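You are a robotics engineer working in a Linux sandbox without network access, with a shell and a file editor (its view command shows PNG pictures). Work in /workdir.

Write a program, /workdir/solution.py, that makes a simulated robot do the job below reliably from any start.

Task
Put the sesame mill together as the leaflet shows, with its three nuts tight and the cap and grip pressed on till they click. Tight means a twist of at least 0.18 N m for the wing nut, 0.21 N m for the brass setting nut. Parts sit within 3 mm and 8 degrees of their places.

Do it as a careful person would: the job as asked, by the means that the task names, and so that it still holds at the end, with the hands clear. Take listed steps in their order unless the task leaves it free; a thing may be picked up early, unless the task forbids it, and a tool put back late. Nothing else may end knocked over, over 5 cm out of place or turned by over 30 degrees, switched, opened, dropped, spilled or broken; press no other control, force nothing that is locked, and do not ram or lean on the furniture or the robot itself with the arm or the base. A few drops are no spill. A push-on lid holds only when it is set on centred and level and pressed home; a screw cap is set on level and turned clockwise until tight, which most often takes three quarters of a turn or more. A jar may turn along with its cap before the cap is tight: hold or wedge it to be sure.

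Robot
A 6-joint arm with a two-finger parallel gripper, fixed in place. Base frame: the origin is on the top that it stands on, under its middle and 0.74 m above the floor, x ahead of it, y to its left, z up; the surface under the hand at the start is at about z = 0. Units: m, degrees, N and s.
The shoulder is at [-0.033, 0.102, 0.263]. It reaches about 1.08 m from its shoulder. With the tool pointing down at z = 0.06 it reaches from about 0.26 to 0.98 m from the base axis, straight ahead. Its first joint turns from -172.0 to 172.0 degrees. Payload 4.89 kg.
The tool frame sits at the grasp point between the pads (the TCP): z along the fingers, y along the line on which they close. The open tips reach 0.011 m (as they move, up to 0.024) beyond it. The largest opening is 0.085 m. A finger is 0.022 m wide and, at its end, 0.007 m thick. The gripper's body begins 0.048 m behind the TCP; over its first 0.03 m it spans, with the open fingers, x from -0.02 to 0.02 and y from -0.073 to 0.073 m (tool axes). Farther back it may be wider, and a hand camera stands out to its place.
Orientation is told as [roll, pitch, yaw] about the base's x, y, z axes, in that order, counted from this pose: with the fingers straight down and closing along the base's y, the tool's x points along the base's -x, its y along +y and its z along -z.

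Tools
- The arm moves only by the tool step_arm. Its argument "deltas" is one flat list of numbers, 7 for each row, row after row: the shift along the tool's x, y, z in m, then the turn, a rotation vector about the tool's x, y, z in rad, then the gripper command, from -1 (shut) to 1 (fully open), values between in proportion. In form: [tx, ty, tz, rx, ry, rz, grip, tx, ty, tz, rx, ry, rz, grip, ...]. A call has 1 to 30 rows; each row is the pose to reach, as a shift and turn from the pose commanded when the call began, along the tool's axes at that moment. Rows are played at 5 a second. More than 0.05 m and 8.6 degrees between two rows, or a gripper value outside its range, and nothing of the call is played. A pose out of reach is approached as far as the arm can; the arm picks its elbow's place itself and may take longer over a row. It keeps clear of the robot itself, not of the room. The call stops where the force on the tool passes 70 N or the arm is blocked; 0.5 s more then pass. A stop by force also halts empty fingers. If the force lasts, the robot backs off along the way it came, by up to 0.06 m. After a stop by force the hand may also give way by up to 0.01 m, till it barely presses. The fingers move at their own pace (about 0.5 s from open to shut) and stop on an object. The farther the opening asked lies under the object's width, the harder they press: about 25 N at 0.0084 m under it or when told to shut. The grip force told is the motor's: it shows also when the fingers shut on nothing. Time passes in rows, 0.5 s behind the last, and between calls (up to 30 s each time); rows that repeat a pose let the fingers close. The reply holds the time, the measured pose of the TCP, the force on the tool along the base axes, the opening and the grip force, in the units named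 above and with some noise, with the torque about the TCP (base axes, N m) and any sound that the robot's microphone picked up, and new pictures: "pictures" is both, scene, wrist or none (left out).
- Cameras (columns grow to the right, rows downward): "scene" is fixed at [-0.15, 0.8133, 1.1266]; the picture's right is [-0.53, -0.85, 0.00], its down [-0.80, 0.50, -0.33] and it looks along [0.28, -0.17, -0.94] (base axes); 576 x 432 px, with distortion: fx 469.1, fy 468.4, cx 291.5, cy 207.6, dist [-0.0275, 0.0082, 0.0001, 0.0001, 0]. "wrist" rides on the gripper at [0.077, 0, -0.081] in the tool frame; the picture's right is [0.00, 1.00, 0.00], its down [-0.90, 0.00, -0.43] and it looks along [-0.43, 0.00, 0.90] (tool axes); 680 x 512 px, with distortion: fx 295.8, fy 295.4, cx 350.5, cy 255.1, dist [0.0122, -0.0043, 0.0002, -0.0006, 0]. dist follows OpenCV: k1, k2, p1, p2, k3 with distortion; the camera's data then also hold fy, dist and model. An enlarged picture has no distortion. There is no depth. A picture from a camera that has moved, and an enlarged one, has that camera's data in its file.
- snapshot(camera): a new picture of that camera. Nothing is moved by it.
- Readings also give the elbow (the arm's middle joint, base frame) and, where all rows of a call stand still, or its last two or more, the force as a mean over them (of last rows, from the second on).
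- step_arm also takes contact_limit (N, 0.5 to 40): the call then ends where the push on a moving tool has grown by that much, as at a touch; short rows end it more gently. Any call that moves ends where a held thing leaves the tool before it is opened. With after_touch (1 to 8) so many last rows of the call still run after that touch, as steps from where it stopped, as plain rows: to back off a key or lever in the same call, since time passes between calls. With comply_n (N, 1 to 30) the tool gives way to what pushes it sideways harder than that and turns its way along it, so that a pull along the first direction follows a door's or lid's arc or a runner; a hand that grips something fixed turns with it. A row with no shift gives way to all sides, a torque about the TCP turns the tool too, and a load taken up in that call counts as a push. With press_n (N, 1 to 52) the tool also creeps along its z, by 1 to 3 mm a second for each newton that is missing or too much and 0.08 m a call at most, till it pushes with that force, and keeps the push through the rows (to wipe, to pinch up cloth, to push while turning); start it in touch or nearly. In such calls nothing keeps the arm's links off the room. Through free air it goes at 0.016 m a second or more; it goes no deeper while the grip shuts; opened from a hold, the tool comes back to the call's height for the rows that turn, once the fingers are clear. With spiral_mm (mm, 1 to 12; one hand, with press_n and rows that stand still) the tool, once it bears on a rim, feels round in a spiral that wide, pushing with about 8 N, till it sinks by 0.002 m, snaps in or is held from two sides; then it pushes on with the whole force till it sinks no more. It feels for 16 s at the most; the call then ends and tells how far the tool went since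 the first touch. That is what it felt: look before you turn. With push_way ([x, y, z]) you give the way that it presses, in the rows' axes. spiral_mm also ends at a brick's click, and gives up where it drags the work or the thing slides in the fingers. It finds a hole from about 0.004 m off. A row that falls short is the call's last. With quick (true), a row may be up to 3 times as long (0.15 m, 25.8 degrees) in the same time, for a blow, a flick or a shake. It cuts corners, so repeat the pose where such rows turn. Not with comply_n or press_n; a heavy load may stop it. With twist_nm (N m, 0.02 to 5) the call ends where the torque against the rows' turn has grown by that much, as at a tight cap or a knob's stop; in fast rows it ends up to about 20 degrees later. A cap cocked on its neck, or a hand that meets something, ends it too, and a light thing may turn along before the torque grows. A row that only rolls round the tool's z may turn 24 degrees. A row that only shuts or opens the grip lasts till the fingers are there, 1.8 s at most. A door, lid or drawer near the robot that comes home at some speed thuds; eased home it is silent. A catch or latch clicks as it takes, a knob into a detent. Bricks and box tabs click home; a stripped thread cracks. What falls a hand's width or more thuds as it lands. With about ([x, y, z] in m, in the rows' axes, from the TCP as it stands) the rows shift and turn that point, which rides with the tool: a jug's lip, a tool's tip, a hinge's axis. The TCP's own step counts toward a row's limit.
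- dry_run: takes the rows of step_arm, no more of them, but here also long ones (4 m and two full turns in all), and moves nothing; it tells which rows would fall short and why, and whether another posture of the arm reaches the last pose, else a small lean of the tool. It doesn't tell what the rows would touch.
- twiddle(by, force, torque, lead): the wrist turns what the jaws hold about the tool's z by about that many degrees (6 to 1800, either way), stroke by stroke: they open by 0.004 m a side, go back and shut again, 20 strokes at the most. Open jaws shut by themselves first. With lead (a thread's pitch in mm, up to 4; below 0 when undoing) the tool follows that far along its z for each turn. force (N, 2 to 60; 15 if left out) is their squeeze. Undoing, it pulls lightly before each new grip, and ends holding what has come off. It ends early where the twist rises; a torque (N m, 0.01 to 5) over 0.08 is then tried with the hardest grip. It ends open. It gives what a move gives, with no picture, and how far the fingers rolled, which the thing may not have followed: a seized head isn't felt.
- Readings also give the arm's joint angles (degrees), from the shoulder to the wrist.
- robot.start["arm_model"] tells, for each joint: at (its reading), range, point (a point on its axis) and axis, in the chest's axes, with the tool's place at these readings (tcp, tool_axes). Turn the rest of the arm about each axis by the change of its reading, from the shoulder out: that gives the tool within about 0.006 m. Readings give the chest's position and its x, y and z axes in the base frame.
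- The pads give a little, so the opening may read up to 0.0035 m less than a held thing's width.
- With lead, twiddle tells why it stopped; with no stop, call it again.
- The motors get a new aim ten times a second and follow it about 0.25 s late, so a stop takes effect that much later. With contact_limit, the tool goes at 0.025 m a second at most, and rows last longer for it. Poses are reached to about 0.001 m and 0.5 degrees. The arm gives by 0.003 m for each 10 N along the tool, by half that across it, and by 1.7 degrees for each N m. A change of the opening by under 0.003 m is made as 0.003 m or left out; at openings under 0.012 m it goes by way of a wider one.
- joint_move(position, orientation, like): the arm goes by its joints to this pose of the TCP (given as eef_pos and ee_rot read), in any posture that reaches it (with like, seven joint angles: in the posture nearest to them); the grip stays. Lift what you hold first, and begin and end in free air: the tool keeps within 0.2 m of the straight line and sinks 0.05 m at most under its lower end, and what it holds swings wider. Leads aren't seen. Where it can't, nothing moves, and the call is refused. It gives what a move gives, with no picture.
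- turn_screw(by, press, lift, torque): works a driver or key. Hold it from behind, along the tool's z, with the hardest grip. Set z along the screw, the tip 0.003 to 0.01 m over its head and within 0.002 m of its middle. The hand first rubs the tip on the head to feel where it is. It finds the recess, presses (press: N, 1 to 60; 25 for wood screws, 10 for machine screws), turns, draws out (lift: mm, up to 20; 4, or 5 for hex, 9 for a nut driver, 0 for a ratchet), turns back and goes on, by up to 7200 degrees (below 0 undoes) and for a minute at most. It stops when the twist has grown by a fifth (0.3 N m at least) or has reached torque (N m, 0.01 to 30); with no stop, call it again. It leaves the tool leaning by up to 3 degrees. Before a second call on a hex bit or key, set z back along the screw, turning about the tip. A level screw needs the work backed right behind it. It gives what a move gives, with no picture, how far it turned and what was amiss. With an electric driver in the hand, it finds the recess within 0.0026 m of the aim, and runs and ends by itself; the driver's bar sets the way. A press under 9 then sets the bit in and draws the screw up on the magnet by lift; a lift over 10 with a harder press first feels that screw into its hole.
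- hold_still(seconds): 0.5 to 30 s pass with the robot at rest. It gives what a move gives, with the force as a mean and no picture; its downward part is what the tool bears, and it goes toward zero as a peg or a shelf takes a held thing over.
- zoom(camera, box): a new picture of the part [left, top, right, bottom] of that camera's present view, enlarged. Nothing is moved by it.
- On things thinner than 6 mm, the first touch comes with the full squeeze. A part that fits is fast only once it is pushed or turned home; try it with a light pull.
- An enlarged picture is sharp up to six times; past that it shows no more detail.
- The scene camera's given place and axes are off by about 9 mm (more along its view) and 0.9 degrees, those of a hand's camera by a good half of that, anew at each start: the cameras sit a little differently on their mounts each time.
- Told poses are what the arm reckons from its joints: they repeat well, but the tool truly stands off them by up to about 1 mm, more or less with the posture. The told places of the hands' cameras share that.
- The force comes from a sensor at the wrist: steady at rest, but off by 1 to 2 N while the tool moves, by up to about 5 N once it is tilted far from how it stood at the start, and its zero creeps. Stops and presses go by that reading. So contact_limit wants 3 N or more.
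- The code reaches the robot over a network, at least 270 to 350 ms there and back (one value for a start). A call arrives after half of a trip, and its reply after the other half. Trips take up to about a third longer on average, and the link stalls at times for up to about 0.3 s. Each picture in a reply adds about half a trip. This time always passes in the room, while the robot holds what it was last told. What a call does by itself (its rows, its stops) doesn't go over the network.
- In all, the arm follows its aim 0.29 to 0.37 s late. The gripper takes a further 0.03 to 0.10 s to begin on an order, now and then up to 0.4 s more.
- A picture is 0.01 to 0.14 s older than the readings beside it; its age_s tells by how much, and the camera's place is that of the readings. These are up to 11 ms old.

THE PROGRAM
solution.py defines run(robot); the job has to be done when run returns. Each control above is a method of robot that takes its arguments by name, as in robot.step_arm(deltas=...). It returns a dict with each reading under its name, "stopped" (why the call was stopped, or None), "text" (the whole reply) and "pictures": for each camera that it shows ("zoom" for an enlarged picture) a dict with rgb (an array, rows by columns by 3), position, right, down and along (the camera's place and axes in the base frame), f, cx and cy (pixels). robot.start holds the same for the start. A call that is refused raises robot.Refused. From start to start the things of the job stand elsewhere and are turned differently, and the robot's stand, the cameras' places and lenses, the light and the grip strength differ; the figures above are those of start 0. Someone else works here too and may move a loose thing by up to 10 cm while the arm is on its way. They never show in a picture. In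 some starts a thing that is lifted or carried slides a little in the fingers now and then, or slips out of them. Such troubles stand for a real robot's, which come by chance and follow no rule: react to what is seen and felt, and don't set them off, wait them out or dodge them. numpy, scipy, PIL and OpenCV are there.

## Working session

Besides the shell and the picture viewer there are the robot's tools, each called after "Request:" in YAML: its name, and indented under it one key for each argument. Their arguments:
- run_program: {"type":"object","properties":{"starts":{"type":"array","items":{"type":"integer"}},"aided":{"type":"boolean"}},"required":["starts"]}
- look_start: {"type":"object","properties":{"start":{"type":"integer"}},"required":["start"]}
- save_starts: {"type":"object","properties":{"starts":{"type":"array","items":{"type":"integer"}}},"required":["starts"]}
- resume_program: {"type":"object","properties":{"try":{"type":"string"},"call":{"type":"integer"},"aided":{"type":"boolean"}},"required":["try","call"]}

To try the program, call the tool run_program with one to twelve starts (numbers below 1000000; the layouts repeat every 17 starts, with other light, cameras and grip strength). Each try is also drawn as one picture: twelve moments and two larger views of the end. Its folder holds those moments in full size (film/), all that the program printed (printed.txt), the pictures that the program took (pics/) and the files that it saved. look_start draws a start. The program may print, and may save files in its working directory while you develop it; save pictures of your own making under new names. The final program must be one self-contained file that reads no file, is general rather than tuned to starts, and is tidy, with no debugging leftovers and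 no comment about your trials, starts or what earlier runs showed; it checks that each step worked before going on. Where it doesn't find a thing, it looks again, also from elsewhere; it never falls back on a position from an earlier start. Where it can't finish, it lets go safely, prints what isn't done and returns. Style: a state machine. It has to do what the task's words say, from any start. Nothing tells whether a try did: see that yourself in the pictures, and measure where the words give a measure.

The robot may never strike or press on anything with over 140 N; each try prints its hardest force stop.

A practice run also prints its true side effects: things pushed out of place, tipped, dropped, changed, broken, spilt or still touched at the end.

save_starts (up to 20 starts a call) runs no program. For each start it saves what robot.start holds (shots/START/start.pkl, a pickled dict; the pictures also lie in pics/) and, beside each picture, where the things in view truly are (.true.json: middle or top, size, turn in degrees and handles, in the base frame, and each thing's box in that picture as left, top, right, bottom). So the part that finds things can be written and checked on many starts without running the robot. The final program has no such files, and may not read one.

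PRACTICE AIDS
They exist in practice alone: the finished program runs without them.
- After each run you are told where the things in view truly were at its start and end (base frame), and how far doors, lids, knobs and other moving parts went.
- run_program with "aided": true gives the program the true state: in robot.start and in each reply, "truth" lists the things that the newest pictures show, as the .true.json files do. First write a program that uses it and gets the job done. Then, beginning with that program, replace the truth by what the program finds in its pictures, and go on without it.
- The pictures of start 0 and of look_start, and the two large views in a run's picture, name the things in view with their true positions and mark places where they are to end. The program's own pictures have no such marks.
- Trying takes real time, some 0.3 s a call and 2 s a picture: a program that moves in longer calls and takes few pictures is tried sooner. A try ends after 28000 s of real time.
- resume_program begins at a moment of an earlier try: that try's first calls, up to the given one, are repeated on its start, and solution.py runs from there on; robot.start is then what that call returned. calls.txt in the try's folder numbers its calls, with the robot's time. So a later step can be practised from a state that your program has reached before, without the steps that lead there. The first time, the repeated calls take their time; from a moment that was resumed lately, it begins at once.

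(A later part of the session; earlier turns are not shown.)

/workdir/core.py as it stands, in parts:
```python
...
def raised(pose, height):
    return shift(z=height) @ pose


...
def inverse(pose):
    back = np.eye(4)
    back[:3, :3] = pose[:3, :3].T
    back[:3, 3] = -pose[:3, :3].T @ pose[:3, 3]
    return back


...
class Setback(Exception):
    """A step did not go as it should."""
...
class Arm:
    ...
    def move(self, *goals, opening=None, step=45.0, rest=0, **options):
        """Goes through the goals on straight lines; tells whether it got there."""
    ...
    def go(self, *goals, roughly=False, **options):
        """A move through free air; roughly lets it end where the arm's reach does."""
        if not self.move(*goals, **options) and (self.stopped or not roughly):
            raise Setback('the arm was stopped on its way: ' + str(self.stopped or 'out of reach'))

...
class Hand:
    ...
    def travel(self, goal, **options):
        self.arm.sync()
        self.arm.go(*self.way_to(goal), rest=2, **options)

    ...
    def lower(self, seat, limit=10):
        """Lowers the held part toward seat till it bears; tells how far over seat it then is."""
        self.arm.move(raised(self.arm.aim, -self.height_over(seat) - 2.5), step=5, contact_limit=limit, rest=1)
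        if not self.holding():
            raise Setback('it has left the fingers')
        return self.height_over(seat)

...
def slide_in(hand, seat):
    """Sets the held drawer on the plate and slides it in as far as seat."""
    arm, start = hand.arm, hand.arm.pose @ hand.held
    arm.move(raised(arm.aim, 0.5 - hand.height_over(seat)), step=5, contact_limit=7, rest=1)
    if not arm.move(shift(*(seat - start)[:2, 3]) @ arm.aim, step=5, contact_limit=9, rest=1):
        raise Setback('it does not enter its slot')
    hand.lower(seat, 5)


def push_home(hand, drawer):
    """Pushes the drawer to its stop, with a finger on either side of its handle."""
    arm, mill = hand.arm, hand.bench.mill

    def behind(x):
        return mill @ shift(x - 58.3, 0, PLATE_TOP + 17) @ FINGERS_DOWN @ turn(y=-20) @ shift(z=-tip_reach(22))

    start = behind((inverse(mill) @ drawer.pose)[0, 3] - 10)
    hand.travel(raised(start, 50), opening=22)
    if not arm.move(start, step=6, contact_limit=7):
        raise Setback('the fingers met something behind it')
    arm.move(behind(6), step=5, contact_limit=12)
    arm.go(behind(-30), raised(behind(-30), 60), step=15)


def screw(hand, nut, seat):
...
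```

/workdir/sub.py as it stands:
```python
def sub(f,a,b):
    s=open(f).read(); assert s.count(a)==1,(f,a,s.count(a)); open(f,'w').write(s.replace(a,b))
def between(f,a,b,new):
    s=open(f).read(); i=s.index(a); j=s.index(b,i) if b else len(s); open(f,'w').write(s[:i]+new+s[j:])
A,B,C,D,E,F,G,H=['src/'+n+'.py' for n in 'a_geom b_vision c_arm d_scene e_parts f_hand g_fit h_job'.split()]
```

View /workdir/tmp/v.png

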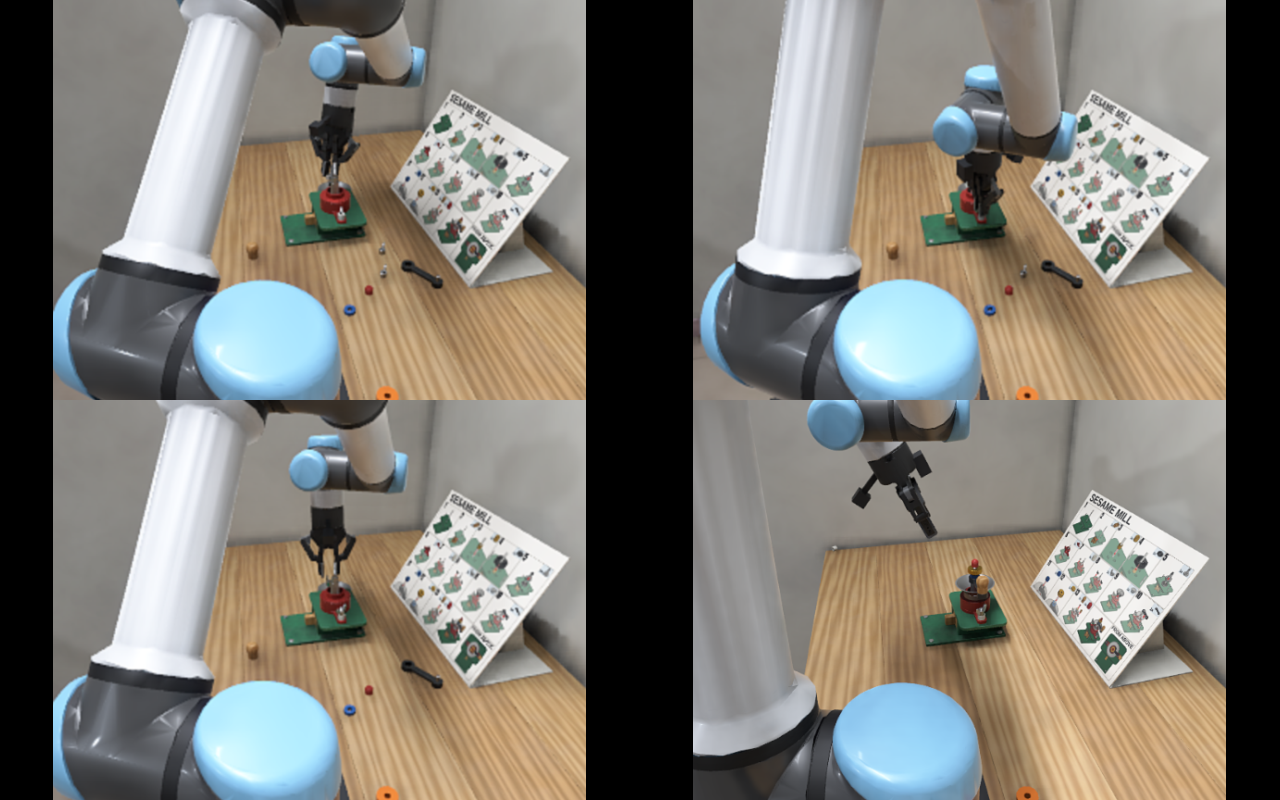

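```bash
cd /workdir; python3 - <<'E'
import cv2,numpy as np
R='/workdir/runs/048_start25/'
ims=[cv2.imread(R+n) for n in ('d059_examine_drawer.jpg','d067_inspect_drawer.jpg','d084_seated_drawer.jpg')]+[cv2.imread('/workdir/runs/048_start20/d088_seated_drawer.jpg')]
ims=[cv2.resize(i,(600,450)) for i in ims]
cv2.imwrite('/workdir/tmp/v.png',np.vstack([np.hstack(ims[:2]),np.hstack(ims[2:])]))
E
cat src/b_vision.py
```

```text
# ---------------------------------------------------------------- seeing

CAMERA_MOUNT = shift(76.9, 0, -81.8) @ turn(y=-25.47) @ turn(z=90)
CAMERA_SIZE, CAMERA_CENTRE, CAMERA_FOCAL = np.array([680, 512]), np.array([350.5, 255.1]), 295.8
FINE_REACHES = 1.5, 0.8, 0.5

# Tints are log(red / green) and log(blue / green), counted from those of the table.
TINTS = {'table': (0, 0), 'wood': (0.065, -0.13), 'brass': (-0.03, -0.42), 'grey': (-0.18, 0.26), 'red': (0.72, 0.19),
         'blue': (-0.5, 0.67), 'orange': (0.4, -0.45), 'copper': (0.34, -0.23), 'green': (-0.7, 0.1)}
# Metals have a second tint: a glint on brass burns out two of the three channels, and steel mirrors the table.
METALS = {'brass': [TINTS['brass'], (-0.17, -0.15)], 'steel': [TINTS['grey'], TINTS['table']]}


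def colour_miss(tint, colour):
    """How much farther the tint lies from this colour than from the nearest one."""
    own = METALS[colour] if colour in METALS else [TINTS[colour]]
    return length(tint - own).min() - length(tint - list(TINTS.values())).min()


def camera_pose(picture):
    pose = shift(*np.multiply(picture['position'], 1000))
    axes = np.array([picture['right'], picture['down'], picture['along']], float).T
    pose[:3, :3] = Rotation.from_matrix(axes).as_matrix()
    return pose


class View:
    """A picture from the hand's camera, with the pose of the tool and the opening at that moment."""

    def __init__(self, picture, tool_position, gap, mount):
        self.rgb, self.gap, self.mount = picture['rgb'], gap, mount
        self.focal, self.centre = picture['f'], np.array([picture['cx'], picture['cy']])
        self.tool = camera_pose(picture) @ inverse(CAMERA_MOUNT)
        self.tool[:3, 3] = tool_position
        self.size = np.array(self.rgb.shape[1::-1])
        self.image = cv2.GaussianBlur(np.log(self.rgb.astype(np.float32) + 20), (0, 0), 0.8)
        self._fields = {}

    @property
    def camera(self):
        return self.tool @ self.mount

    @cached_property
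    def clear(self):
        """1 where the picture is not covered by the fingers."""
        clear = np.ones(self.rgb.shape[:2], np.float32)
        signs = np.array(list(product((-1, 1), repeat=3)))
        for middle, half in hand_shape(self.gap, whole=False).blocks:
            corners = self.project(carry(self.tool, middle + signs * (half + 1.5))).clip(-5000, 5000)
            cv2.fillConvexPoly(clear, cv2.convexHull(corners.astype(np.int32)), 0.0)
        return clear

    def project(self, points, mount=None):
        local = carry(inverse(self.tool @ (self.mount if mount is None else mount)), points)
        return local[..., :2] / np.maximum(local[..., 2:], 1.0) * self.focal + self.centre

    def scale(self, point):
        """Pixels to the mm at this point."""
        return self.focal / max(carry(inverse(self.camera), point)[2], 20.0)

    def frames(self, pixels, border=3):
        return ((pixels > border) & (pixels < self.size - 1 - border)).all(-1)

    def hidden(self, points, solids):
        """Which points lie out of the picture, or behind the fingers or one of the (shape, pose) solids."""
        rays = self.camera[:3, 3] - points
        steps = np.r_[np.arange(1, 12), np.arange(12, 40, 2), np.arange(40, 260, 4)]
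        steps = np.minimum(steps[None, :], 0.9 * length(rays)[:, None])
        samples = points[:, None] + (rays / length(rays)[:, None])[:, None] * steps[..., None]
        hidden = ~self.frames(self.project(points))
        for shape, pose in [(hand_shape(self.gap, whole=False), self.tool), *solids]:
            local = carry(inverse(pose), samples)
            low, high = shape.bounds
            near = ((local > low) & (local < high)).all(-1)
            inside = np.zeros_like(near)
            inside[near] = shape.contains(local[near], 0.45)
            hidden |= inside.any(1)
        return hidden

    def edges(self, shape, pose, solids=()):
        """The shape's edge points that show here (own frame), and their unit normals in the picture."""
        points, tangents = shape.edges(carry(inverse(pose), self.camera[:3, 3]))
        shown = ~self.hidden(carry(pose, points), [(shape, pose), *solids])
        points, tangents = points[shown], tangents[shown]
        along = self.project(carry(pose, points + 0.1 * tangents)) - self.project(carry(pose, points))
        return points, along[:, ::-1] * (-1, 1) / (length(along)[:, None] + 1e-9)

    def field(self, blur):
        blur = round(max(blur, 0.5) * 2) / 2
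        if blur not in self._fields:
            self._fields[blur] = edge_field(self.image, blur)
        return self._fields[blur]

    def nearest_edges(self, pixels, normals, reach):
        """For each pixel the best edge within reach along its normal: how far off it is, and its strength."""
        offsets = np.arange(-np.ceil(reach) - 1.5, np.ceil(reach) + 1.6, 0.5)
        along = normals[:, ::-1] * (-1, 1)
        grid = (pixels[:, None, None] + normals[:, None, None] * offsets[None, :, None, None]
                + along[:, None, None] * np.array([-1.5, 0, 1.5])[None, None, :, None])
        grid = grid.reshape(len(pixels), -1, 2).astype(np.float32)
        values = cv2.remap(self.image, grid[..., 0], grid[..., 1], cv2.INTER_CUBIC, borderMode=cv2.BORDER_REPLICATE)
        values = values.reshape(len(pixels), len(offsets), 3, 3).mean(2)
        slope = length(values[:, 2:] - values[:, :-2])
        before, here, after, offsets = slope[:, :-2], slope[:, 1:-1], slope[:, 2:], offsets[2:-2]
        peaks = np.where((here >= before) & (here > after), here, 0)
        best = np.argmax(np.sqrt(peaks) * np.exp(-0.8 * (offsets / reach) ** 2), 1)
        rows = np.arange(len(pixels))
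        a, b, c = before[rows, best], here[rows, best], after[rows, best]
        return offsets[best] + np.clip(0.25 * (a - c) / np.minimum(a - 2 * b + c, -1e-9), -0.5, 0.5), peaks[rows, best]

    def tints(self, points):
        """The tints at these points; not a number where the picture doesn't show them or is burnt out."""
        pixels = self.project(points)
        x, y = np.moveaxis(np.round(pixels).astype(int).clip(0, self.size - 1), -1, 0)
        logs = np.log(self.rgb[y, x] + 8.0)
        shown = self.frames(pixels) & (self.clear[y, x] > 0) & (self.rgb[y, x].max(-1) < 252)
        return np.where(shown[..., None], logs[..., ::2] - logs[..., 1:2], np.nan)


def median_tint(views, points, least=0.0, solids=()):
    """The tint at those points that the solids don't hide; None unless the pictures show the least share of them."""
    tints = np.vstack([view.tints(points[~view.hidden(points, solids)] if solids else points) for view in views])
    shown = ~np.isnan(tints[:, 0])
    return np.median(tints[shown], 0) if shown.sum() > least * len(shown) else None


def edge_field(image, blur):
    """For each pixel, how surely an edge runs there, times the cosine and sine of twice its normal's angle."""
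    dx = cv2.Sobel(image, cv2.CV_32F, 1, 0, scale=1 / 8)
    dy = cv2.Sobel(image, cv2.CV_32F, 0, 1, scale=1 / 8)
    xx, yy, xy = (np.einsum('ijk,ijk->ij', a, b) for a, b in ((dx, dx), (dy, dy), (dx, dy)))
    field = np.dstack([xx - yy, 2 * xy]) / (xx + yy + 0.05 ** 2)[..., None]
    return cv2.GaussianBlur(field, (0, 0), blur)


def doubled(normals):
    return np.c_[normals[:, 0] ** 2 - normals[:, 1] ** 2, 2 * normals[:, 0] * normals[:, 1]]


def scan(views, shape, pose, reach, turns=(0,), solids=(), axes=None):
    """The pose whose edges match best on a grid of shifts along two axes (level ones if left out) and of turns."""
    axes = np.eye(3)[:2] if axes is None else np.array(axes)
    step = max(reach / 16, 0.4)
    grid = np.arange(-reach, reach + step / 2, step)
    shifts = np.stack(np.meshgrid(grid, grid), -1).reshape(-1, 2) @ axes
    best, best_score = pose, -np.inf
    for angle in turns:
        turned, total, count = turned_about(pose[:3, 3], 0, 0, angle) @ pose, np.zeros(len(shifts)), 0
        for view in views:
            points, normals = view.edges(shape, turned, solids)
            pixels = view.project(carry(turned, points)[None] + shifts[:, None]).astype(np.float32)
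            if len(points):
                field = view.field(0.6 * step * view.scale(pose[:3, 3]))
                found = cv2.remap(field, pixels[..., 0], pixels[..., 1], cv2.INTER_LINEAR)
                total, count = total + np.einsum('ijk,jk->i', found, doubled(normals)), count + len(points)
        if total.max() / max(count, 30) > best_score:
            best, best_score = shift(*shifts[total.argmax()]) @ turned, total.max() / max(count, 30)
    return best


def edge_score(view, shape, pose, solids):
    """How well the shape's edges match the picture in this pose."""
    points, normals = view.edges(shape, pose, solids)
    x, y = np.round(view.project(carry(pose, points))).astype(int).T
    return np.sum(view.field(0.4 * view.scale(pose[:3, 3]))[y, x] * doubled(normals)) / max(len(points), 30)


def refine(views, shape, model, leeway, reaches=FINE_REACHES, solids=()):
    """Fits a model's numbers to the shape's edges, and tells the share of edge points that then lie on an edge.

    model(numbers) gives the shape's pose and the camera's mount (None: as it is); the numbers start at 0
    and are expected to stay within their leeway.
    """
    numbers, leeway, share = np.zeros(len(leeway)), np.array(leeway, float), 0.0
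    for reach in reaches:
        pose, mount = model(numbers)
        pairs, expected = [], 0
        for view in views:
            points, normals = view.edges(shape, pose, solids)
            if len(points):
                pixels, scale = view.project(carry(pose, points), mount), view.scale(pose[:3, 3])
                offsets, strength = view.nearest_edges(pixels, normals, max(reach * scale, 1.5))
                good, spread = strength > 0.025, max(reach * scale / 3, 0.5)
                targets = pixels + normals * offsets[:, None]
                pairs.append((view, points[good], targets[good], normals[good] / spread))
                expected += len(points)
        if sum(len(pair[1]) for pair in pairs) < 12:
            return numbers, 0.0

        def misses(trial):
            pose, mount = model(trial)
            return np.concatenate([((view.project(carry(pose, points), mount) - targets) * normals).sum(1)
                                   for view, points, targets, normals in pairs])

        def residuals(trial):
            miss = misses(trial)
            return np.r_[np.sign(miss) * np.sqrt(np.log1p(miss ** 2)), trial / leeway]

        numbers = least_squares(residuals, numbers, max_nfev=12, xtol=1e-4, ftol=1e-4).x
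        share = np.sum(np.abs(misses(numbers)) < 1.8) / expected
    return numbers, share


def yaw_period(shape, pose):
    """The turn about the vertical after which the shape looks the same in this pose; 0 if it always does."""
    return shape.period if abs(pose[2, 2]) > 0.97 else 360


def fit(views, shape, pose, reach, twist=0, solids=(), rise=0.01, sway=0.01):
    """Where a thing lies near pose, and how well it matches there.

    It is sought within reach and twist, and may stand higher or lower by about rise, and tilt by about sway.
    """
    period = yaw_period(shape, pose)
    pose = scan(views, shape, pose, reach, np.linspace(-twist, twist, twist + 1) if period else (0,), solids)

    def model(n):
        return shift(*n[:3]) @ turned_about(carry(pose, shape.middle), *n[3:]) @ pose, None

    leeway = 3, 3, rise, sway, sway, 10 if period else 0.01
    numbers, share = refine(views, shape, model, leeway, (5, 3.5, 2.3) * (sway > 1) + FINE_REACHES, solids)
    return model(numbers)[0], share


class Match(NamedTuple):
    """How well a thing in this pose fits some pictures: merit counts the strength of the edges as well."""
    pose: np.ndarray
    share: float
    merit: float


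def match(views, shape, pose, reach, solids, **leeway):
    pose, share = fit(views, shape, pose, reach, 4, solids, **leeway)
    return Match(pose, share, share * np.mean([edge_score(view, shape, pose, solids) for view in views]))


def best_first(matches):
    return sorted(matches, key=lambda found: -found.merit)


class Plan:
    """Pictures laid onto level planes, on a grid in the frame of origin, to search for a shape's level edges."""

    def __init__(self, views, origin, x_range, y_range, cell=1.0, margin=0.0):
        self.views, self.origin, self.cell = views, origin, cell
        self.xs, self.ys = (np.arange(low - margin, high + margin, cell) for low, high in (x_range, y_range))
        self.within = np.outer(self.ys == self.ys.clip(*y_range), self.xs == self.xs.clip(*x_range))
        self._layers = {}

    def free_cells(self, solids):
        """The cells within the ranges where none of the (shape, pose) solids stands."""
        covered, size = np.zeros(self.within.shape, np.uint8), round(9 / self.cell)
        for shape, pose in solids:
            points = carry(inverse(self.origin) @ pose, shape.cloud)
            cells = (points[np.abs(points[:, 2] - 16) < 15, :2] - (self.xs[0], self.ys[0])) / self.cell
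            for x, y in np.unique(np.round(cells).astype(int), axis=0):
                cv2.circle(covered, (int(x), int(y)), size // 4, 1, -1)
        covered = cv2.morphologyEx(covered, cv2.MORPH_CLOSE, np.ones((size, size)))
        outlines, _ = cv2.findContours(covered, cv2.RETR_EXTERNAL, cv2.CHAIN_APPROX_SIMPLE)
        return self.within & (cv2.drawContours(covered, outlines, -1, 1, -1) == 0)

    def warp(self, view, image, z):
        lens = np.array([[view.focal, 0, view.centre[0]], [0, view.focal, view.centre[1]], [0, 0, 1]])
        grid = np.array([[self.cell, 0, self.xs[0]], [0, self.cell, self.ys[0]], [0, 0, z], [0, 0, 1]])
        mapping = lens @ (inverse(view.camera) @ self.origin)[:3] @ grid
        return cv2.warpPerspective(image, mapping, (len(self.xs), len(self.ys)),
                                   flags=cv2.INTER_LINEAR | cv2.WARP_INVERSE_MAP)

    def layer(self, z):
        """The edge field at this height, as a mean over the pictures that show each cell."""
        if z not in self._layers:
            total, count = 0.0, 0.0
            for view in self.views:
                shown = cv2.erode(self.warp(view, view.clear, z), np.ones((5, 5))) > 0.99
                total = total + edge_field(self.warp(view, view.image, z), 0.7) * shown[..., None]
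                count = count + shown
            self._layers[z] = total / np.maximum(count, 1)[..., None].astype(np.float32)
        return self._layers[z]

    def matches(self, shape, rest, count, free=None):
        """The poses, rest shifted and turned level, where the shape's edges match best on the free cells."""
        rest = shift(*-carry(rest, shape.middle)[:2]) @ rest
        (points, tangents), period = shape.from_above(rest), yaw_period(shape, rest)
        radius = length(points[:, :2]).max()
        pool = int(np.clip(radius / self.cell / 14, 1, 8))
        cell, heights = self.cell * pool, 2 * np.round(points[:, 2] / 2)
        half, steps = int(radius / cell) + 2, int(np.ceil(np.radians(period) * radius / (1.5 * cell))) or 1
        layers = {z: np.pad(cv2.blur(self.layer(z), (pool | 1, pool | 1))[::pool, ::pool] * (pool | 1) ** 0.6,
                            ((half, half), (half, half), (0, 0))).transpose(2, 0, 1).copy() for z in set(heights)}
        xs, ys = self.xs[::pool], self.ys[::pool]
        best, best_yaw = np.full((len(ys), len(xs)), -1.0, np.float32), np.zeros((len(ys), len(xs)))
        for yaw in np.arange(steps) * period / steps:
            cells = np.round(carry(turn(z=yaw), points)[:, :2] / cell).astype(int) + half
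            score = np.zeros_like(best)
            for (x, y), z, weights in zip(cells, heights, -doubled(carry(turn(z=yaw), tangents)) / len(points)):
                for layer, weight in zip(layers[z], weights):
                    cv2.scaleAdd(layer[y:y + len(ys), x:x + len(xs)], weight, score, score)
            best_yaw[score > best] = yaw
            best = np.maximum(best, score)
        if free is not None:
            best[~free[::pool, ::pool]] = -1
        found = []
        while len(found) < count and best.max() > 0.03:
            y, x = np.unravel_index(best.argmax(), best.shape)
            found.append(self.origin @ upright(xs[x], ys[y], 0, best_yaw[y, x]) @ rest)
            cv2.circle(best, (int(x), int(y)), int(max(10, radius / 3) / cell), -1.0, -1)
        return found
```

View /workdir/tmp/v.png

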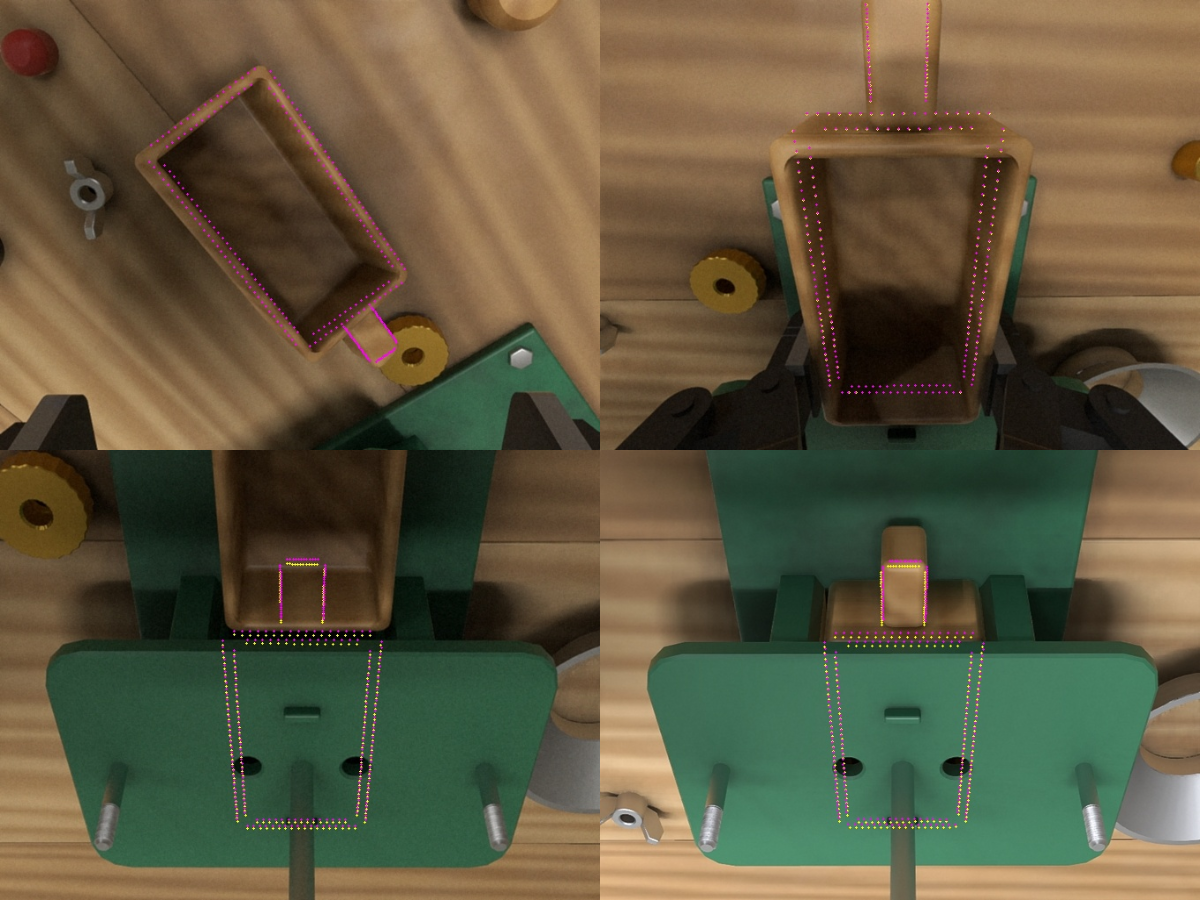

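```bash
cd /workdir; for d in runs/0[2-4]*; do [ -f $d/replies.txt ] || continue; grep -q "test drop\|DROP" $d/log.txt 2>/dev/null && continue; grep -B1 -i "left the tool\|leaves the\|slipped\|has left" $d/replies.txt | grep -v "^--" | sed -E 's/\| (joint angles|elbow|chest position|chest axes|joints allow|torque|contact_force|ee_rot|gripper_force|mean force)[^|]*//g' | paste - - | cut -c1-260 | sed "s|^|$(basename $d) |"; done | head -70
```

```text
025_start0 122 step_arm {'deltas': 3}	   time: 278.9 | eef_pos: [0.239, 0.6097, 0.1992] | finger_gap: 0.0048 | heard: thud | stopped in row 3: the held thing left the tool; the commanded pose is now the measured one
025_start5 164 step_arm {'deltas': 17}	   time: 423.9 | eef_pos: [0.2196, 0.5269, 0.2502] | finger_gap: 0.0 | heard: thud | stopped in row 11: the held thing left the tool; the commanded pose is now the measured one
025_start6 96 step_arm {'deltas': 4}	   time: 229.7 | eef_pos: [0.1049, 0.959, 0.0377] | finger_gap: 0.0 | stopped in row 4: the held thing left the tool; the commanded pose is now the measured one
025_start6 110 step_arm {'deltas': 2}	   time: 261.1 | eef_pos: [0.0749, 0.9635, 0.0335] | finger_gap: 0.0 | stopped in row 2: the held thing left the tool; the commanded pose is now the measured one
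029_start17 129 step_arm {'deltas': 21}	   time: 349.1 | eef_pos: [0.0427, 0.5434, 0.2364] | finger_gap: 0.0 | stopped in row 5: the held thing left the tool; the commanded pose is now the measured one
029_start17 303 step_arm {'deltas': 17}	   time: 867.4 | eef_pos: [0.2415, 0.4653, 0.2498] | finger_gap: 0.0 | heard: thud | stopped in row 6: the held thing left the tool; the commanded pose is now the measured one
029_start17 375 step_arm {'deltas': 22}	   time: 1091.3 | eef_pos: [0.1494, 0.4875, 0.2145] | finger_gap: 0.0 | heard: thud | stopped in row 6: the held thing left the tool; the commanded pose is now the measured one
029_start21 86 step_arm {'deltas': 29}	   time: 224.9 | eef_pos: [0.0319, 0.4993, 0.2501] | finger_gap: 0.0 | heard: thud | stopped in row 22: the held thing left the tool; the commanded pose is now the measured one
029_start24 231 step_arm {'deltas': 20}	   time: 654.1 | eef_pos: [0.0505, 0.7102, 0.2499] | finger_gap: 0.0 | heard: thud | stopped in row 7: the held thing left the tool; the commanded pose is now the measured one
029_start25 90 step_arm {'deltas': 27}	   time: 242.8 | eef_pos: [0.4361, 0.2208, 0.2097] | finger_gap: 0.0 | heard: thud | stopped in row 7: the held thing left the tool; the commanded pose is now the measured one
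029_start25 354 step_arm {'deltas': 21}	   time: 971.0 | eef_pos: [0.2874, 0.2683, 0.1666] | finger_gap: 0.0 | stopped in row 5: the held thing left the tool; the commanded pose is now the measured one
029_start28 45 step_arm {'deltas': 22}	   time: 103.2 | eef_pos: [0.0678, 0.8379, 0.1644] | finger_gap: 0.0 | stopped in row 5: the held thing left the tool; the commanded pose is now the measured one
029_start28 376 step_arm {'deltas': 19}	   time: 1135.1 | eef_pos: [0.1138, 0.7074, 0.2497] | finger_gap: 0.0 | heard: thud | stopped in row 10: the held thing left the tool; the commanded pose is now the measured one
030_start30 156 step_arm {'deltas': 15}	   time: 397.1 | eef_pos: [0.0892, 0.8323, 0.0777] | finger_gap: 0.0 | stopped in row 1: the held thing left the tool; the commanded pose is now the measured one
030_start34 143 step_arm {'deltas': 20}	   time: 376.5 | eef_pos: [0.2336, 0.4773, 0.25] | finger_gap: 0.0 | heard: thud | stopped in row 9: the held thing left the tool; the commanded pose is now the measured one
030_start5 118 step_arm {'deltas': 14}	   time: 291.2 | eef_pos: [0.0694, 0.7487, 0.2144] | finger_gap: 0.0 | stopped in row 5: the held thing left the tool; the commanded pose is now the measured one
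030_start5 408 step_arm {'deltas': 13}	   time: 1107.5 | eef_pos: [0.3051, 0.5789, 0.2507] | finger_gap: 0.0 | heard: thud | stopped in row 9: the held thing left the tool; the commanded pose is now the measured one
034_start112 121 step_arm {'deltas': 4}	   time: 278.3 | eef_pos: [0.177, 0.7772, 0.0444] | finger_gap: 0.0 | stopped in row 4: the held thing left the tool; the commanded pose is now the measured one
034_start112 341 step_arm {'deltas': 19}	   time: 879.8 | eef_pos: [0.3322, 0.3871, 0.2062] | finger_gap: 0.0 | heard: thud | stopped in row 5: the held thing left the tool; the commanded pose is now the measured one
034_start113 371 step_arm {'deltas': 14}	   time: 1016.0 | eef_pos: [0.3619, 0.4743, 0.1679] | finger_gap: 0.0 | stopped in row 4: the held thing left the tool; the commanded pose is now the measured one
034_start114 68 step_arm {'deltas': 17}	   time: 151.5 | eef_pos: [0.1888, 0.6747, 0.2501] | finger_gap: 0.0 | heard: thud | stopped in row 9: the held thing left the tool; the commanded pose is now the measured one
034_start116 84 step_arm {'deltas': 18}	   time: 188.9 | eef_pos: [0.1603, 0.8626, 0.0499] | finger_gap: 0.0 | stopped in row 1: the held thing left the tool; the commanded pose is now the measured one
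034_start117 86 step_arm {'deltas': 28}	   time: 215.0 | eef_pos: [0.1245, 0.6127, 0.2502] | finger_gap: 0.0 | heard: thud | stopped in row 12: the held thing left the tool; the commanded pose is now the measured one
034_start117 203 step_arm {'deltas': 19}	   time: 544.3 | eef_pos: [0.2633, 0.7528, 0.2155] | finger_gap: 0.0 | stopped in row 6: the held thing left the tool; the commanded pose is now the measured one
034_start119 164 step_arm {'deltas': 18}	   time: 404.1 | eef_pos: [0.2505, 0.5359, 0.2411] | finger_gap: 0.0 | heard: thud | stopped in row 13: the held thing left the tool; the commanded pose is now the measured one
036_start119 189 step_arm {'deltas': 16}	   time: 477.6 | eef_pos: [0.1384, 0.4849, 0.1884] | finger_gap: 0.0 | stopped in row 5: the held thing left the tool; the commanded pose is now the measured one
036_start119 238 step_arm {'deltas': 19}	   time: 614.1 | eef_pos: [0.1296, 0.5187, 0.2486] | finger_gap: 0.0 | heard: thud | stopped in row 6: the held thing left the tool; the commanded pose is now the measured one
037_start113 428 step_arm {'deltas': 12}	   time: 1162.5 | eef_pos: [0.1758, 0.524, 0.1794] | finger_gap: 0.0 | stopped in row 4: the held thing left the tool; the commanded pose is now the measured one
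037_start113 450 step_arm {'deltas': 18}	   time: 1217.3 | eef_pos: [0.1971, 0.4951, 0.2358] | finger_gap: 0.0 | stopped in row 5: the held thing left the tool; the commanded pose is now the measured one
038_start1 216 step_arm {'deltas': 2}	   time: 585.7 | eef_pos: [0.3191, 0.4207, 0.0246] | finger_gap: 0.0041 | stopped in row 2: the held thing left the tool; the commanded pose is now the measured one
038_start12 189 step_arm {'deltas': 2}	   time: 493.9 | eef_pos: [0.1416, 0.3632, 0.0263] | finger_gap: 0.0 | stopped in row 2: the held thing left the tool; the commanded pose is now the measured one
039_start4 95 step_arm {'deltas': 2}	   time: 233.3 | eef_pos: [0.1746, 0.3077, 0.0248] | finger_gap: 0.0 | stopped in row 1: the held thing left the tool; the commanded pose is now the measured one
039_start5 213 step_arm {'deltas': 30}	   time: 585.9 | eef_pos: [0.0528, 0.5187, 0.2503] | finger_gap: 0.0 | heard: thud | stopped in row 8: the held thing left the tool; the commanded pose is now the measured one
039_start5 359 step_arm {'deltas': 4}	   time: 1021.5 | eef_pos: [0.1922, 0.4205, 0.0735] | finger_gap: 0.01 | stopped in row 4: the held thing left the tool; the commanded pose is now the measured one
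039_start5 383 step_arm {'deltas': 13}	   time: 1088.4 | eef_pos: [0.2011, 0.4474, 0.1808] | finger_gap: 0.0 | stopped in row 4: the held thing left the tool; the commanded pose is now the measured one
039_start5 412 step_arm {'deltas': 17}	   time: 1173.9 | eef_pos: [0.0566, 0.7105, 0.2492] | finger_gap: 0.0 | heard: thud | stopped in row 6: the held thing left the tool; the commanded pose is now the measured one
044_start132 79 step_arm {'deltas': 29}	   time: 647.7 | eef_pos: [0.1672, 0.7513, 0.1718] | finger_gap: 0.0 | stopped in row 4: the held thing left the tool; the commanded pose is now the measured one
```

```bash
cd /workdir; for d in runs/04[03]_*; do echo "$(basename $d): $(cat $d/printed.txt | tr '\n' ';' | cut -c1-250)"; done; sed -n '/^MILL\|^def mill/,/^SHAPES/p' src/a_geom.py | head -60; grep -n "PLATE_TOP\|AXLE_TOP" src/a_geom.py | head
```

```text
040_start120: runner: the arm was stopped on its way: stopped in row 4: the held thing left the tool; the commanded pose is now the measured one;The mill is together.;
040_start121: runner: it is no longer where it was;The mill is together.;
040_start122: The mill is together.;
040_start123: The mill is together.;
040_start124: runner: it has moved in the fingers;first wing nut: it is not between the pads;hopper: the arm was stopped on its way: stopped in row 5: the held thing left the tool; the commanded pose is now the measured one;hopper: it has left the fingers;The mill
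040_start125: hopper: it is not between the pads;The mill is together.;
040_start126: first spacer: the arm was stopped on its way: stopped in row 8: the held thing left the tool; the commanded pose is now the measured one;hopper: the arm was stopped on its way: stopped in row 6: the held thing left the tool; the commanded pose is now
040_start127: runner: the arm was stopped on its way: stopped in row 9: the held thing left the tool; the commanded pose is now the measured one;housing: it has left the fingers;The mill is together.;
040_start128: runner: it is no longer where it was;The mill is together.;
040_start129: brass bush: it is not between the pads;brass bush: it is not between the pads;brass bush: the fingers have no room round it;brass bush: the fingers have no room round it;brass bush: the fingers have no room round it;brass bush: the fingers have no ro
040_start130: first spacer: the arm was stopped on its way: stopped in row 19: the held thing left the tool; the commanded pose is now the measured one;The mill is together.;
040_start131: The mill is together.;
043_start132: first spacer: the arm was stopped on its way: stopped in row 15: the held thing left the tool; the commanded pose is now the measured one;first spacer: the fingers have no room round it;first spacer: the fingers have no room round it;first spacer: th
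043_start133: The mill is together.;
043_start134: lower disc: it is no longer where it was;blue collar: it has moved in the fingers;The mill is together.;
043_start135: lower disc: it has left the fingers;The mill is together.;
043_start136: The mill is together.;
043_start137: housing: the arm was stopped on its way: stopped in row 6: the held thing left the tool; the commanded pose is now the measured one;The mill is together.;
043_start138: The mill is together.;
043_start139: The mill is together.;
043_start140: lower disc: it is no longer where it was;The mill is together.;
043_start141: The mill is together.;
043_start142: The mill is together.;
043_start146: drawer: it is no longer where it was;lower disc: the arm was stopped on its way: stopped in row 6: the held thing left the tool; the commanded pose is now the measured one;runner: it has moved in the fingers;runner: it does not go down;first spacer: 
def mill_shape():
    shape = Shape(3.0, 360)
    shape.block(-49.5, 58, -66, 66, 46, DECK_TOP).block(-33.5, 42, -DECK_SIDE, DECK_SIDE, 46, DECK_TOP)
    shape.block(-124, 64, -60, 60, 0, PLATE_TOP)
    shape.lathe([(4, DECK_TOP), (4, AXLE_TOP)], silhouette=False).ring(3.1, AXLE_TOP)
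    shape.line((-49.3, -64, 53.6), (-49.3, 64, 53.6)).line((57.8, -64, 53.6), (57.8, 64, 53.6))
    shape.line((-123.8, -58, 7.7), (-123.8, 58, 7.7))
    for side in (-1, 1):
        shape.block(-48, 56, 27 * side, 42 * side, PLATE_TOP, 46)
        for x in (-33.5, 42):
            shape.lathe([(16, 46), (16, DECK_TOP)], at=(x, 66 * side), silhouette=False)
        shape.lathe([(3, DECK_TOP), (3, STUD_TOP)], at=(0, STUD_OFFSET * side), silhouette=False)
        shape.ring(4.75, 53.4, at=(0, 19 * side)).ring(2.2, STUD_TOP, at=(0, STUD_OFFSET * side))
        shape.line((-32, 81.9 * side, 53.6), (40, 81.9 * side, 53.6))
        shape.line((-118, 59.8 * side, 7.7), (-55, 59.8 * side, 7.7))
    return shape


def ring_shape(radius, bore, height, pitch=1.2):
    shape = Shape(pitch).lathe([(radius, 0), (radius, height)], bore=bore)
    return shape.ring(radius - 0.2, height - 0.1).ring(bore + 0.5, height - 0.2).ring(radius - 0.1, 0.1)


def drawer_shape():
    """Its frame lies under the middle of the box, with the handle toward -x."""
    shape = Shape(2.5, 360).block(-48, 48, -26, 26, 0, 4).block(-72, -48, -7, 7, 10, 31)
    for side in (-1, 1):
        shape.block(-48, 48, 22 * side, 26 * side, 0, 34).block(44 * side, 48 * side, -26, 26, 0, 34)
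        shape.line((-45, 25.6 * side, 33.4), (45, 25.6 * side, 33.4))
        shape.line((-41, 22.2 * side, 33.4), (41, 22.2 * side, 33.4))
        shape.line((47.6 * side, -23, 33.4), (47.6 * side, 23, 33.4))
        shape.line((44.2 * side, -19, 33.4), (44.2 * side, 19, 33.4))
        shape.line((-70, 6.7 * side, 30.5), (-50, 6.7 * side, 30.5), weight=3)
        shape.line((-46, 25.8 * side, 0.3), (46, 25.8 * side, 0.3))
    shape.line((-71.6, -5, 30.5), (-71.6, 5, 30.5), weight=3)
    for side in (-1, 1):
        shape.whole.line((47.6 * side, -23, 0.3), (47.6 * side, 23, 0.3))
        shape.whole.line((-70, 6.7 * side, 10.5), (-50, 6.7 * side, 10.5))
        for x, y, low, high in ((-71.6, 6.7, 12, 29), (-47.6, 25.6, 2, 32), (47.6, 25.6, 2, 32)):
            shape.whole.line((x, y * side, low), (x, y * side, high))
    return shape


def disc_shape():
    """Its flats face along y; only its top is ribbed."""
    shape = Shape(1.8, 180).lathe([(25, 0), (25, 11.8)], bore=8.7, silhouette=False).ring(8.9, 11.8)
    for side in (-1, 1):
        shape.block(20 * side, 26 * side, -10, 10, 0, 11.8)
        shape.ring(27.8, 11.8, span=(90 + 90 * side - 60, 90 + 90 * side + 60))
        shape.line((-12, 24.9 * side, 11.8), (12, 24.9 * side, 11.8))
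        for angle in (54, 126):
            shape.line(heading(angle) * 11 * side + 11.8 * UP, heading(angle) * 26 * side + 11.8 * UP)
    shape.whole = Shape(1.8, 180).lathe([(25, 0), (25, 12.8)], bore=8.7, silhouette=False)
    shape.whole.blocks, shape.whole.walls = shape.blocks, Shape(1.8).lathe([(27.8, 0), (27.8, 11.8)]).walls
    shape.whole._add(np.vstack([shape.points, shape.points * (1, 1, 0)]), np.vstack([shape.tangents] * 2))
    for x, y in product((-12.3, 12.3), (-25, 25)):
        shape.whole.line((x, y, 1), (x, y, 11))
    for angle, half, edge in product(range(-45, 46, 15), (0, 180), (-0.65, 0.65)):
        shape.whole.line(*carry(turn(z=angle + half), [(13, edge, 12.2), (23, edge, 12.2)]))
    return shape
249:PLATE_TOP, DECK_TOP, STUD_TOP, AXLE_TOP = 8.0, 54.0, 90.0, 168.5
256:    shape.block(-124, 64, -60, 60, 0, PLATE_TOP)
257:    shape.lathe([(4, DECK_TOP), (4, AXLE_TOP)], silhouette=False).ring(3.1, AXLE_TOP)
261:        shape.block(-48, 56, 27 * side, 42 * side, PLATE_TOP, 46)
```

```bash
cd /workdir; cp -r src src_048; python3 - <<'E'
from sub import *
sub(G,'''    hand.lower(seat, 5)

''','''    if hand.lower(seat, 5) < -2:
        raise Setback('it does not bear on the plate')

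''')
sub(G,'''    start = behind((inverse(mill) @ drawer.pose)[0, 3] - 10)
    hand.travel(raised(start, 50), opening=22)
    if not arm.move(start, step=6, contact_limit=7):
        raise Setback('the fingers met something behind it')
    arm.move(behind(6), step=5, contact_limit=12)
    arm.go(behind(-30), raised(behind(-30), 60), step=15)
''','''    start = behind((inverse(mill) @ drawer.pose)[0, 3] - 10)
    hand.travel(raised(start, 50), opening=22)
    if not arm.move(start, step=6, contact_limit=7):
        raise Setback('the fingers met something behind it')
    arm.move(behind(6), step=5, contact_limit=12)
    back = behind(min((inverse(mill) @ arm.aim)[0, 3] - (inverse(mill) @ behind(0))[0, 3] - 8, -30))
    arm.go(back, raised(back, 60), step=15)
''')
E
for s in 15 17; do echo "== $s"; grep -n "hopper" runs/048_start$s/log.txt | cut -c1-230 | head -30; done; echo; grep -n "collar" runs/048_start12/log.txt | cut -c1-230 | head -24
```

```text
== 15
5:36   found hopper 0.84/0.96[301. 747.  16.]t0 0.09/0.25[302. 753.  16.]t0 0.05/0.22[309. 748.  16.]t0
138:405   SHIFT hopper [ 52.  146.9   0. ] t0  w3 c-1.4 z[ 0.61 -0.35 -0.71] y[-0.61  0.35 -0.71] tilt0 fall0
139:405 STATE set_aside hopper t=1199
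140:412   found hopper 0.49/0.67[301. 747.  16.]t0 0.02/0.16[320. 766.  30.]t58 0.01/0.14[316. 760.  30.]t58
141:412   examine hopper [0.1  0.56] 0.76 | est [301.3 746.9  16. ] true [302 747  16] t0 y-69.0 z[0.0, 0.032]
142:413   SHIFT hopper [ 51.9 146.9   0. ] t0  w3 c-1.4 z[ 0.61 -0.35 -0.71] y[-0.61  0.35 -0.71] tilt0 fall0
143:424 STATE find hopper t=1265
144:428   found hopper 0.77/0.92[259. 830.  16.]t0 0.21/0.41[357. 719.  30.]t58 0.21/0.41[355. 682.  30.]t58
145:434   found hopper 0.55/0.76[259. 830.  16.]t0 0.02/0.14[237. 829.  16.]t180 0.01/0.11[275. 842.  30.]t58
146:434   examine hopper [0.1  0.63] 0.84 | est [259.2 830.4  16. ] true [260 830  16] t0 y-54.0 z[0.0, 0.032]
147:434 STATE choose hopper t=1300
170:562 STATE take hopper t=1708
171:565   confirm hopper [-0.06 -0.12  0.  ] 0.9 | est [259.1 830.3  16. ] true [260 830  16] t0 y-54.0 z[0.0, 0.032]
172:568 STATE put hopper t=1737
173:571 DROP hopper row 12 of 12 [-47.  13. 211.]
174:571 STATE recover hopper t=1745
175:575 STATE find hopper t=1750
176:577   seated hopper [ 0.01 -0.02 -0.55 -0.  ] 0.12 | est [249.7 599.9 101.5] true [239 604 110] t20 y-63.0 z[0.073, 0.146]
177:581   found hopper 0.24/0.51[356. 756.  30.]t58 0.23/0.49[357. 770.  30.]t58 0.22/0.46[357. 775.  30.]t58
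178:587   found hopper 0.02/0.15[357. 764.  30.]t58 0.01/0.10[362. 760.  30.]t58 0.00/0.10[340. 729.  16.]t0
179:587   examine hopper [0.1  0.02] 0.16 | est [356.8 763.9  30.1] true [239 604 110] t20 y-63.0 z[0.073, 0.146]
180:594   found hopper 0.03/0.22[299. 628.  84.]t58 0.03/0.19[321. 636.  30.]t58 0.02/0.18[301. 622.  84.]t58
181:594   examine hopper [0.1  0.03] 0.21 | est [299.4 627.9  84.1] true [239 604 110] t20 y-63.0 z[0.073, 0.146]
182:594   examine hopper [0.22 0.32] 0.59 | est [327.5 647.4  33.5] true [239 604 110] t20 y-63.0 z[0.073, 0.146]
183:594 STATE take hopper t=1814
184:594 STATE set_aside hopper t=1814
185:595   SHIFT hopper [62.9 47.3 27.9] t69  w3 c-1.4 z[-0.44 -0.3  -0.85] y[-0.89  0.3   0.35] tilt0 fall0
186:598 STATE recover hopper t=1850
187:602 STATE find hopper t=1857
188:606   found hopper 0.05/0.33[176. 500.  16.]t0 0.05/0.29[351. 622.  30.]t58 0.05/0.29[351. 627.  30.]t58
== 17
5:36   found hopper 0.74/0.88[230. 732.  16.]t0 0.06/0.28[222. 733.  16.]t0 0.05/0.23[227. 739.  16.]t0
119:409 STATE take hopper t=1177
120:412   confirm hopper [-0.65 -0.1   0.01] 0.89 | est [229.2 732.1  16. ] true [230 732  16] t0 y-82.0 z[0.0, 0.032]
121:415 STATE put hopper t=1206
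123:418 DROP hopper row 7 of 11 [-48.  13. 250.]
124:418 STATE recover hopper t=1213
125:422 STATE find hopper t=1219
126:424   seated hopper [-0.07 -0.05  5.53 -0.  ] 0.23 | est [250.3 599.7 107.5] true [237 600 110] t20 y-101.0 z[0.076, 0.144]
127:428   found hopper 0.23/0.59[336. 749.  30.]t58 0.19/0.48[321. 767.  30.]t58 0.14/0.45[237. 444.  30.]t58
128:434   found hopper 0.01/0.18[331. 772.  30.]t58 0.01/0.16[336. 771.  30.]t58 0.00/0.12[324. 720.  16.]t180
129:434   examine hopper [0.1  0.01] 0.18 | est [331.4 772.2  30.1] true [237 600 110] t20 y-101.0 z[0.076, 0.144]
130:441   found hopper 0.02/0.15[229. 426.  30.]t58 0.01/0.15[234. 422.  30.]t58 0.00/0.13[249. 466.  16.]t0
131:441   examine hopper [0.1  0.02] 0.15 | est [229.2 426.5  30.1] true [237 600 110] t20 y-101.0 z[0.076, 0.144]
132:448   found hopper 0.04/0.27[297. 614.  84.]t58 0.03/0.26[302. 610.  84.]t58 0.02/0.21[310. 618.  38.]t58
133:448   examine hopper [0.1  0.07] 0.29 | est [297.2 614.1  84.1] true [237 600 110] t20 y-101.0 z[0.076, 0.144]
134:448   examine hopper [0.22 0.09] 0.31 | est [297.9 609.   84.6] true [237 600 110] t20 y-101.0 z[0.076, 0.144]
135:465   found hopper 0.09/0.35[42. 89. 16.]t0 0.07/0.38[140. 126.  16.]t0 0.05/0.32[  4. 103.  16.]t0
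141:465   found hopper 0.14/0.53[142.  91.  16.]t180 0.09/0.38[322. 626.  30.]t58 0.09/0.36[321. 616.  30.]t58
142:471   found hopper 0.02/0.27[145. 112.  16.]t0 0.02/0.26[158. 109.  30.]t58 0.01/0.25[153.  78.  16.]t180
143:471   examine hopper [0.1  0.02] 0.23 | est [145.  112.2  16. ] true [237 600 110] t20 y-101.0 z[0.076, 0.144]
144:471   examine hopper [0.22 0.08] 0.44 | est [146.2  99.4  42.1] true [237 600 110] t20 y-101.0 z[0.076, 0.144]
145:477   found hopper 0.02/0.22[317. 600.  38.]t58 0.02/0.21[312. 601.  38.]t58 0.02/0.23[301. 641.  84.]t58
146:477   examine hopper [0.1  0.03] 0.27 | est [316.7 600.1  38.1] true [237 600 110] t20 y-101.0 z[0.076, 0.144]
147:477   examine hopper [0.22 0.19] 0.47 | est [324.7 592.3  47.3] true [237 600 110] t20 y-101.0 z[0.076, 0.144]
148:484   found hopper 0.08/0.31[231. 143.  30.]t58 0.01/0.14[226. 118.  16.]t0 0.01/0.11[235. 131.  16.]t180
149:484   examine hopper [0.1  0.13] 0.36 | est [230.6 142.8  30.1] true [237 600 110] t20 y-101.0 z[0.076, 0.144]
150:484   examine hopper [0.22 0.23] 0.46 | est [228.1 135.7  25.8] true [237 600 110] t20 y-101.0 z[0.076, 0.144]
151:484 STATE take hopper t=1512
152:484 STATE set_aside hopper t=1512
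153:485   SHIFT hopper [  -8.9 -464.1   17.1] t57  w3 c-1.4 z[ 0.31 -0.47 -0.83] y[0.88 0.47 0.06] tilt0 fall0

13:36   found blue collar 0.89/0.98[ 87. 385.   4.]t0
87:195   found blue collar 0.79/0.89[ 87. 385.   4.]t0
198:587 STATE take blue collar t=1812
199:590   confirm blue collar [0.52 0.37 0.  ] 0.75 | est [ 87.5 385.9   4. ] true [ 88 386   4] t0 y-66.0 z[0.0, 0.008]
200:593 STATE put blue collar t=1838
201:595 DROP blue collar row 11 of 15 [  0.  -0. 225.]
202:595 STATE recover blue collar t=1844
203:599 STATE find blue collar t=1850
204:601   seated blue collar [ 0.   -0.13 12.63  0.  ] 0.49 | est [250.  599.4 150.6] true [231 594 105] t32 y-79.0 z[0.095, 0.115]
205:605   found blue collar 0.00/0.00[255. 677.   4.]t0 0.00/0.00[277. 655.  12.]t0 0.00/0.00[266. 540.  19.]t90
208:623   found blue collar 
210:623   found blue collar 0.00/0.00[244. 545.  12.]t0
211:623 STATE recover blue collar t=1909
212:627 STATE find blue collar t=1922
213:630   seated blue collar [ 0.01 -0.13 12.26 -0.  ] 0.47 | est [250.  599.4 150.3] true [231 594 105] t32 y-79.0 z[0.095, 0.115]
214:634   found blue collar 0.00/0.00[255. 677.   4.]t0 0.00/0.00[277. 655.  12.]t0 0.00/0.00[266. 541.  19.]t90
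217:650   found blue collar 
219:650   found blue collar 0.47/1.00[307. 619.  19.]t90
220:657   found blue collar 
221:657 STATE recover blue collar t=2005
222:661 STATE find blue collar t=2012
223:663   seated blue collar [-0.   -0.12 12.54  0.  ] 0.49 | est [249.9 599.4 150.5] true [231 594 105] t32 y-79.0 z[0.095, 0.115]
224:667   found blue collar 0.00/0.00[255. 677.   4.]t0 0.00/0.00[266. 680.   4.]t0 0.00/0.00[277. 655.  12.]t0
227:683   found blue collar 
```

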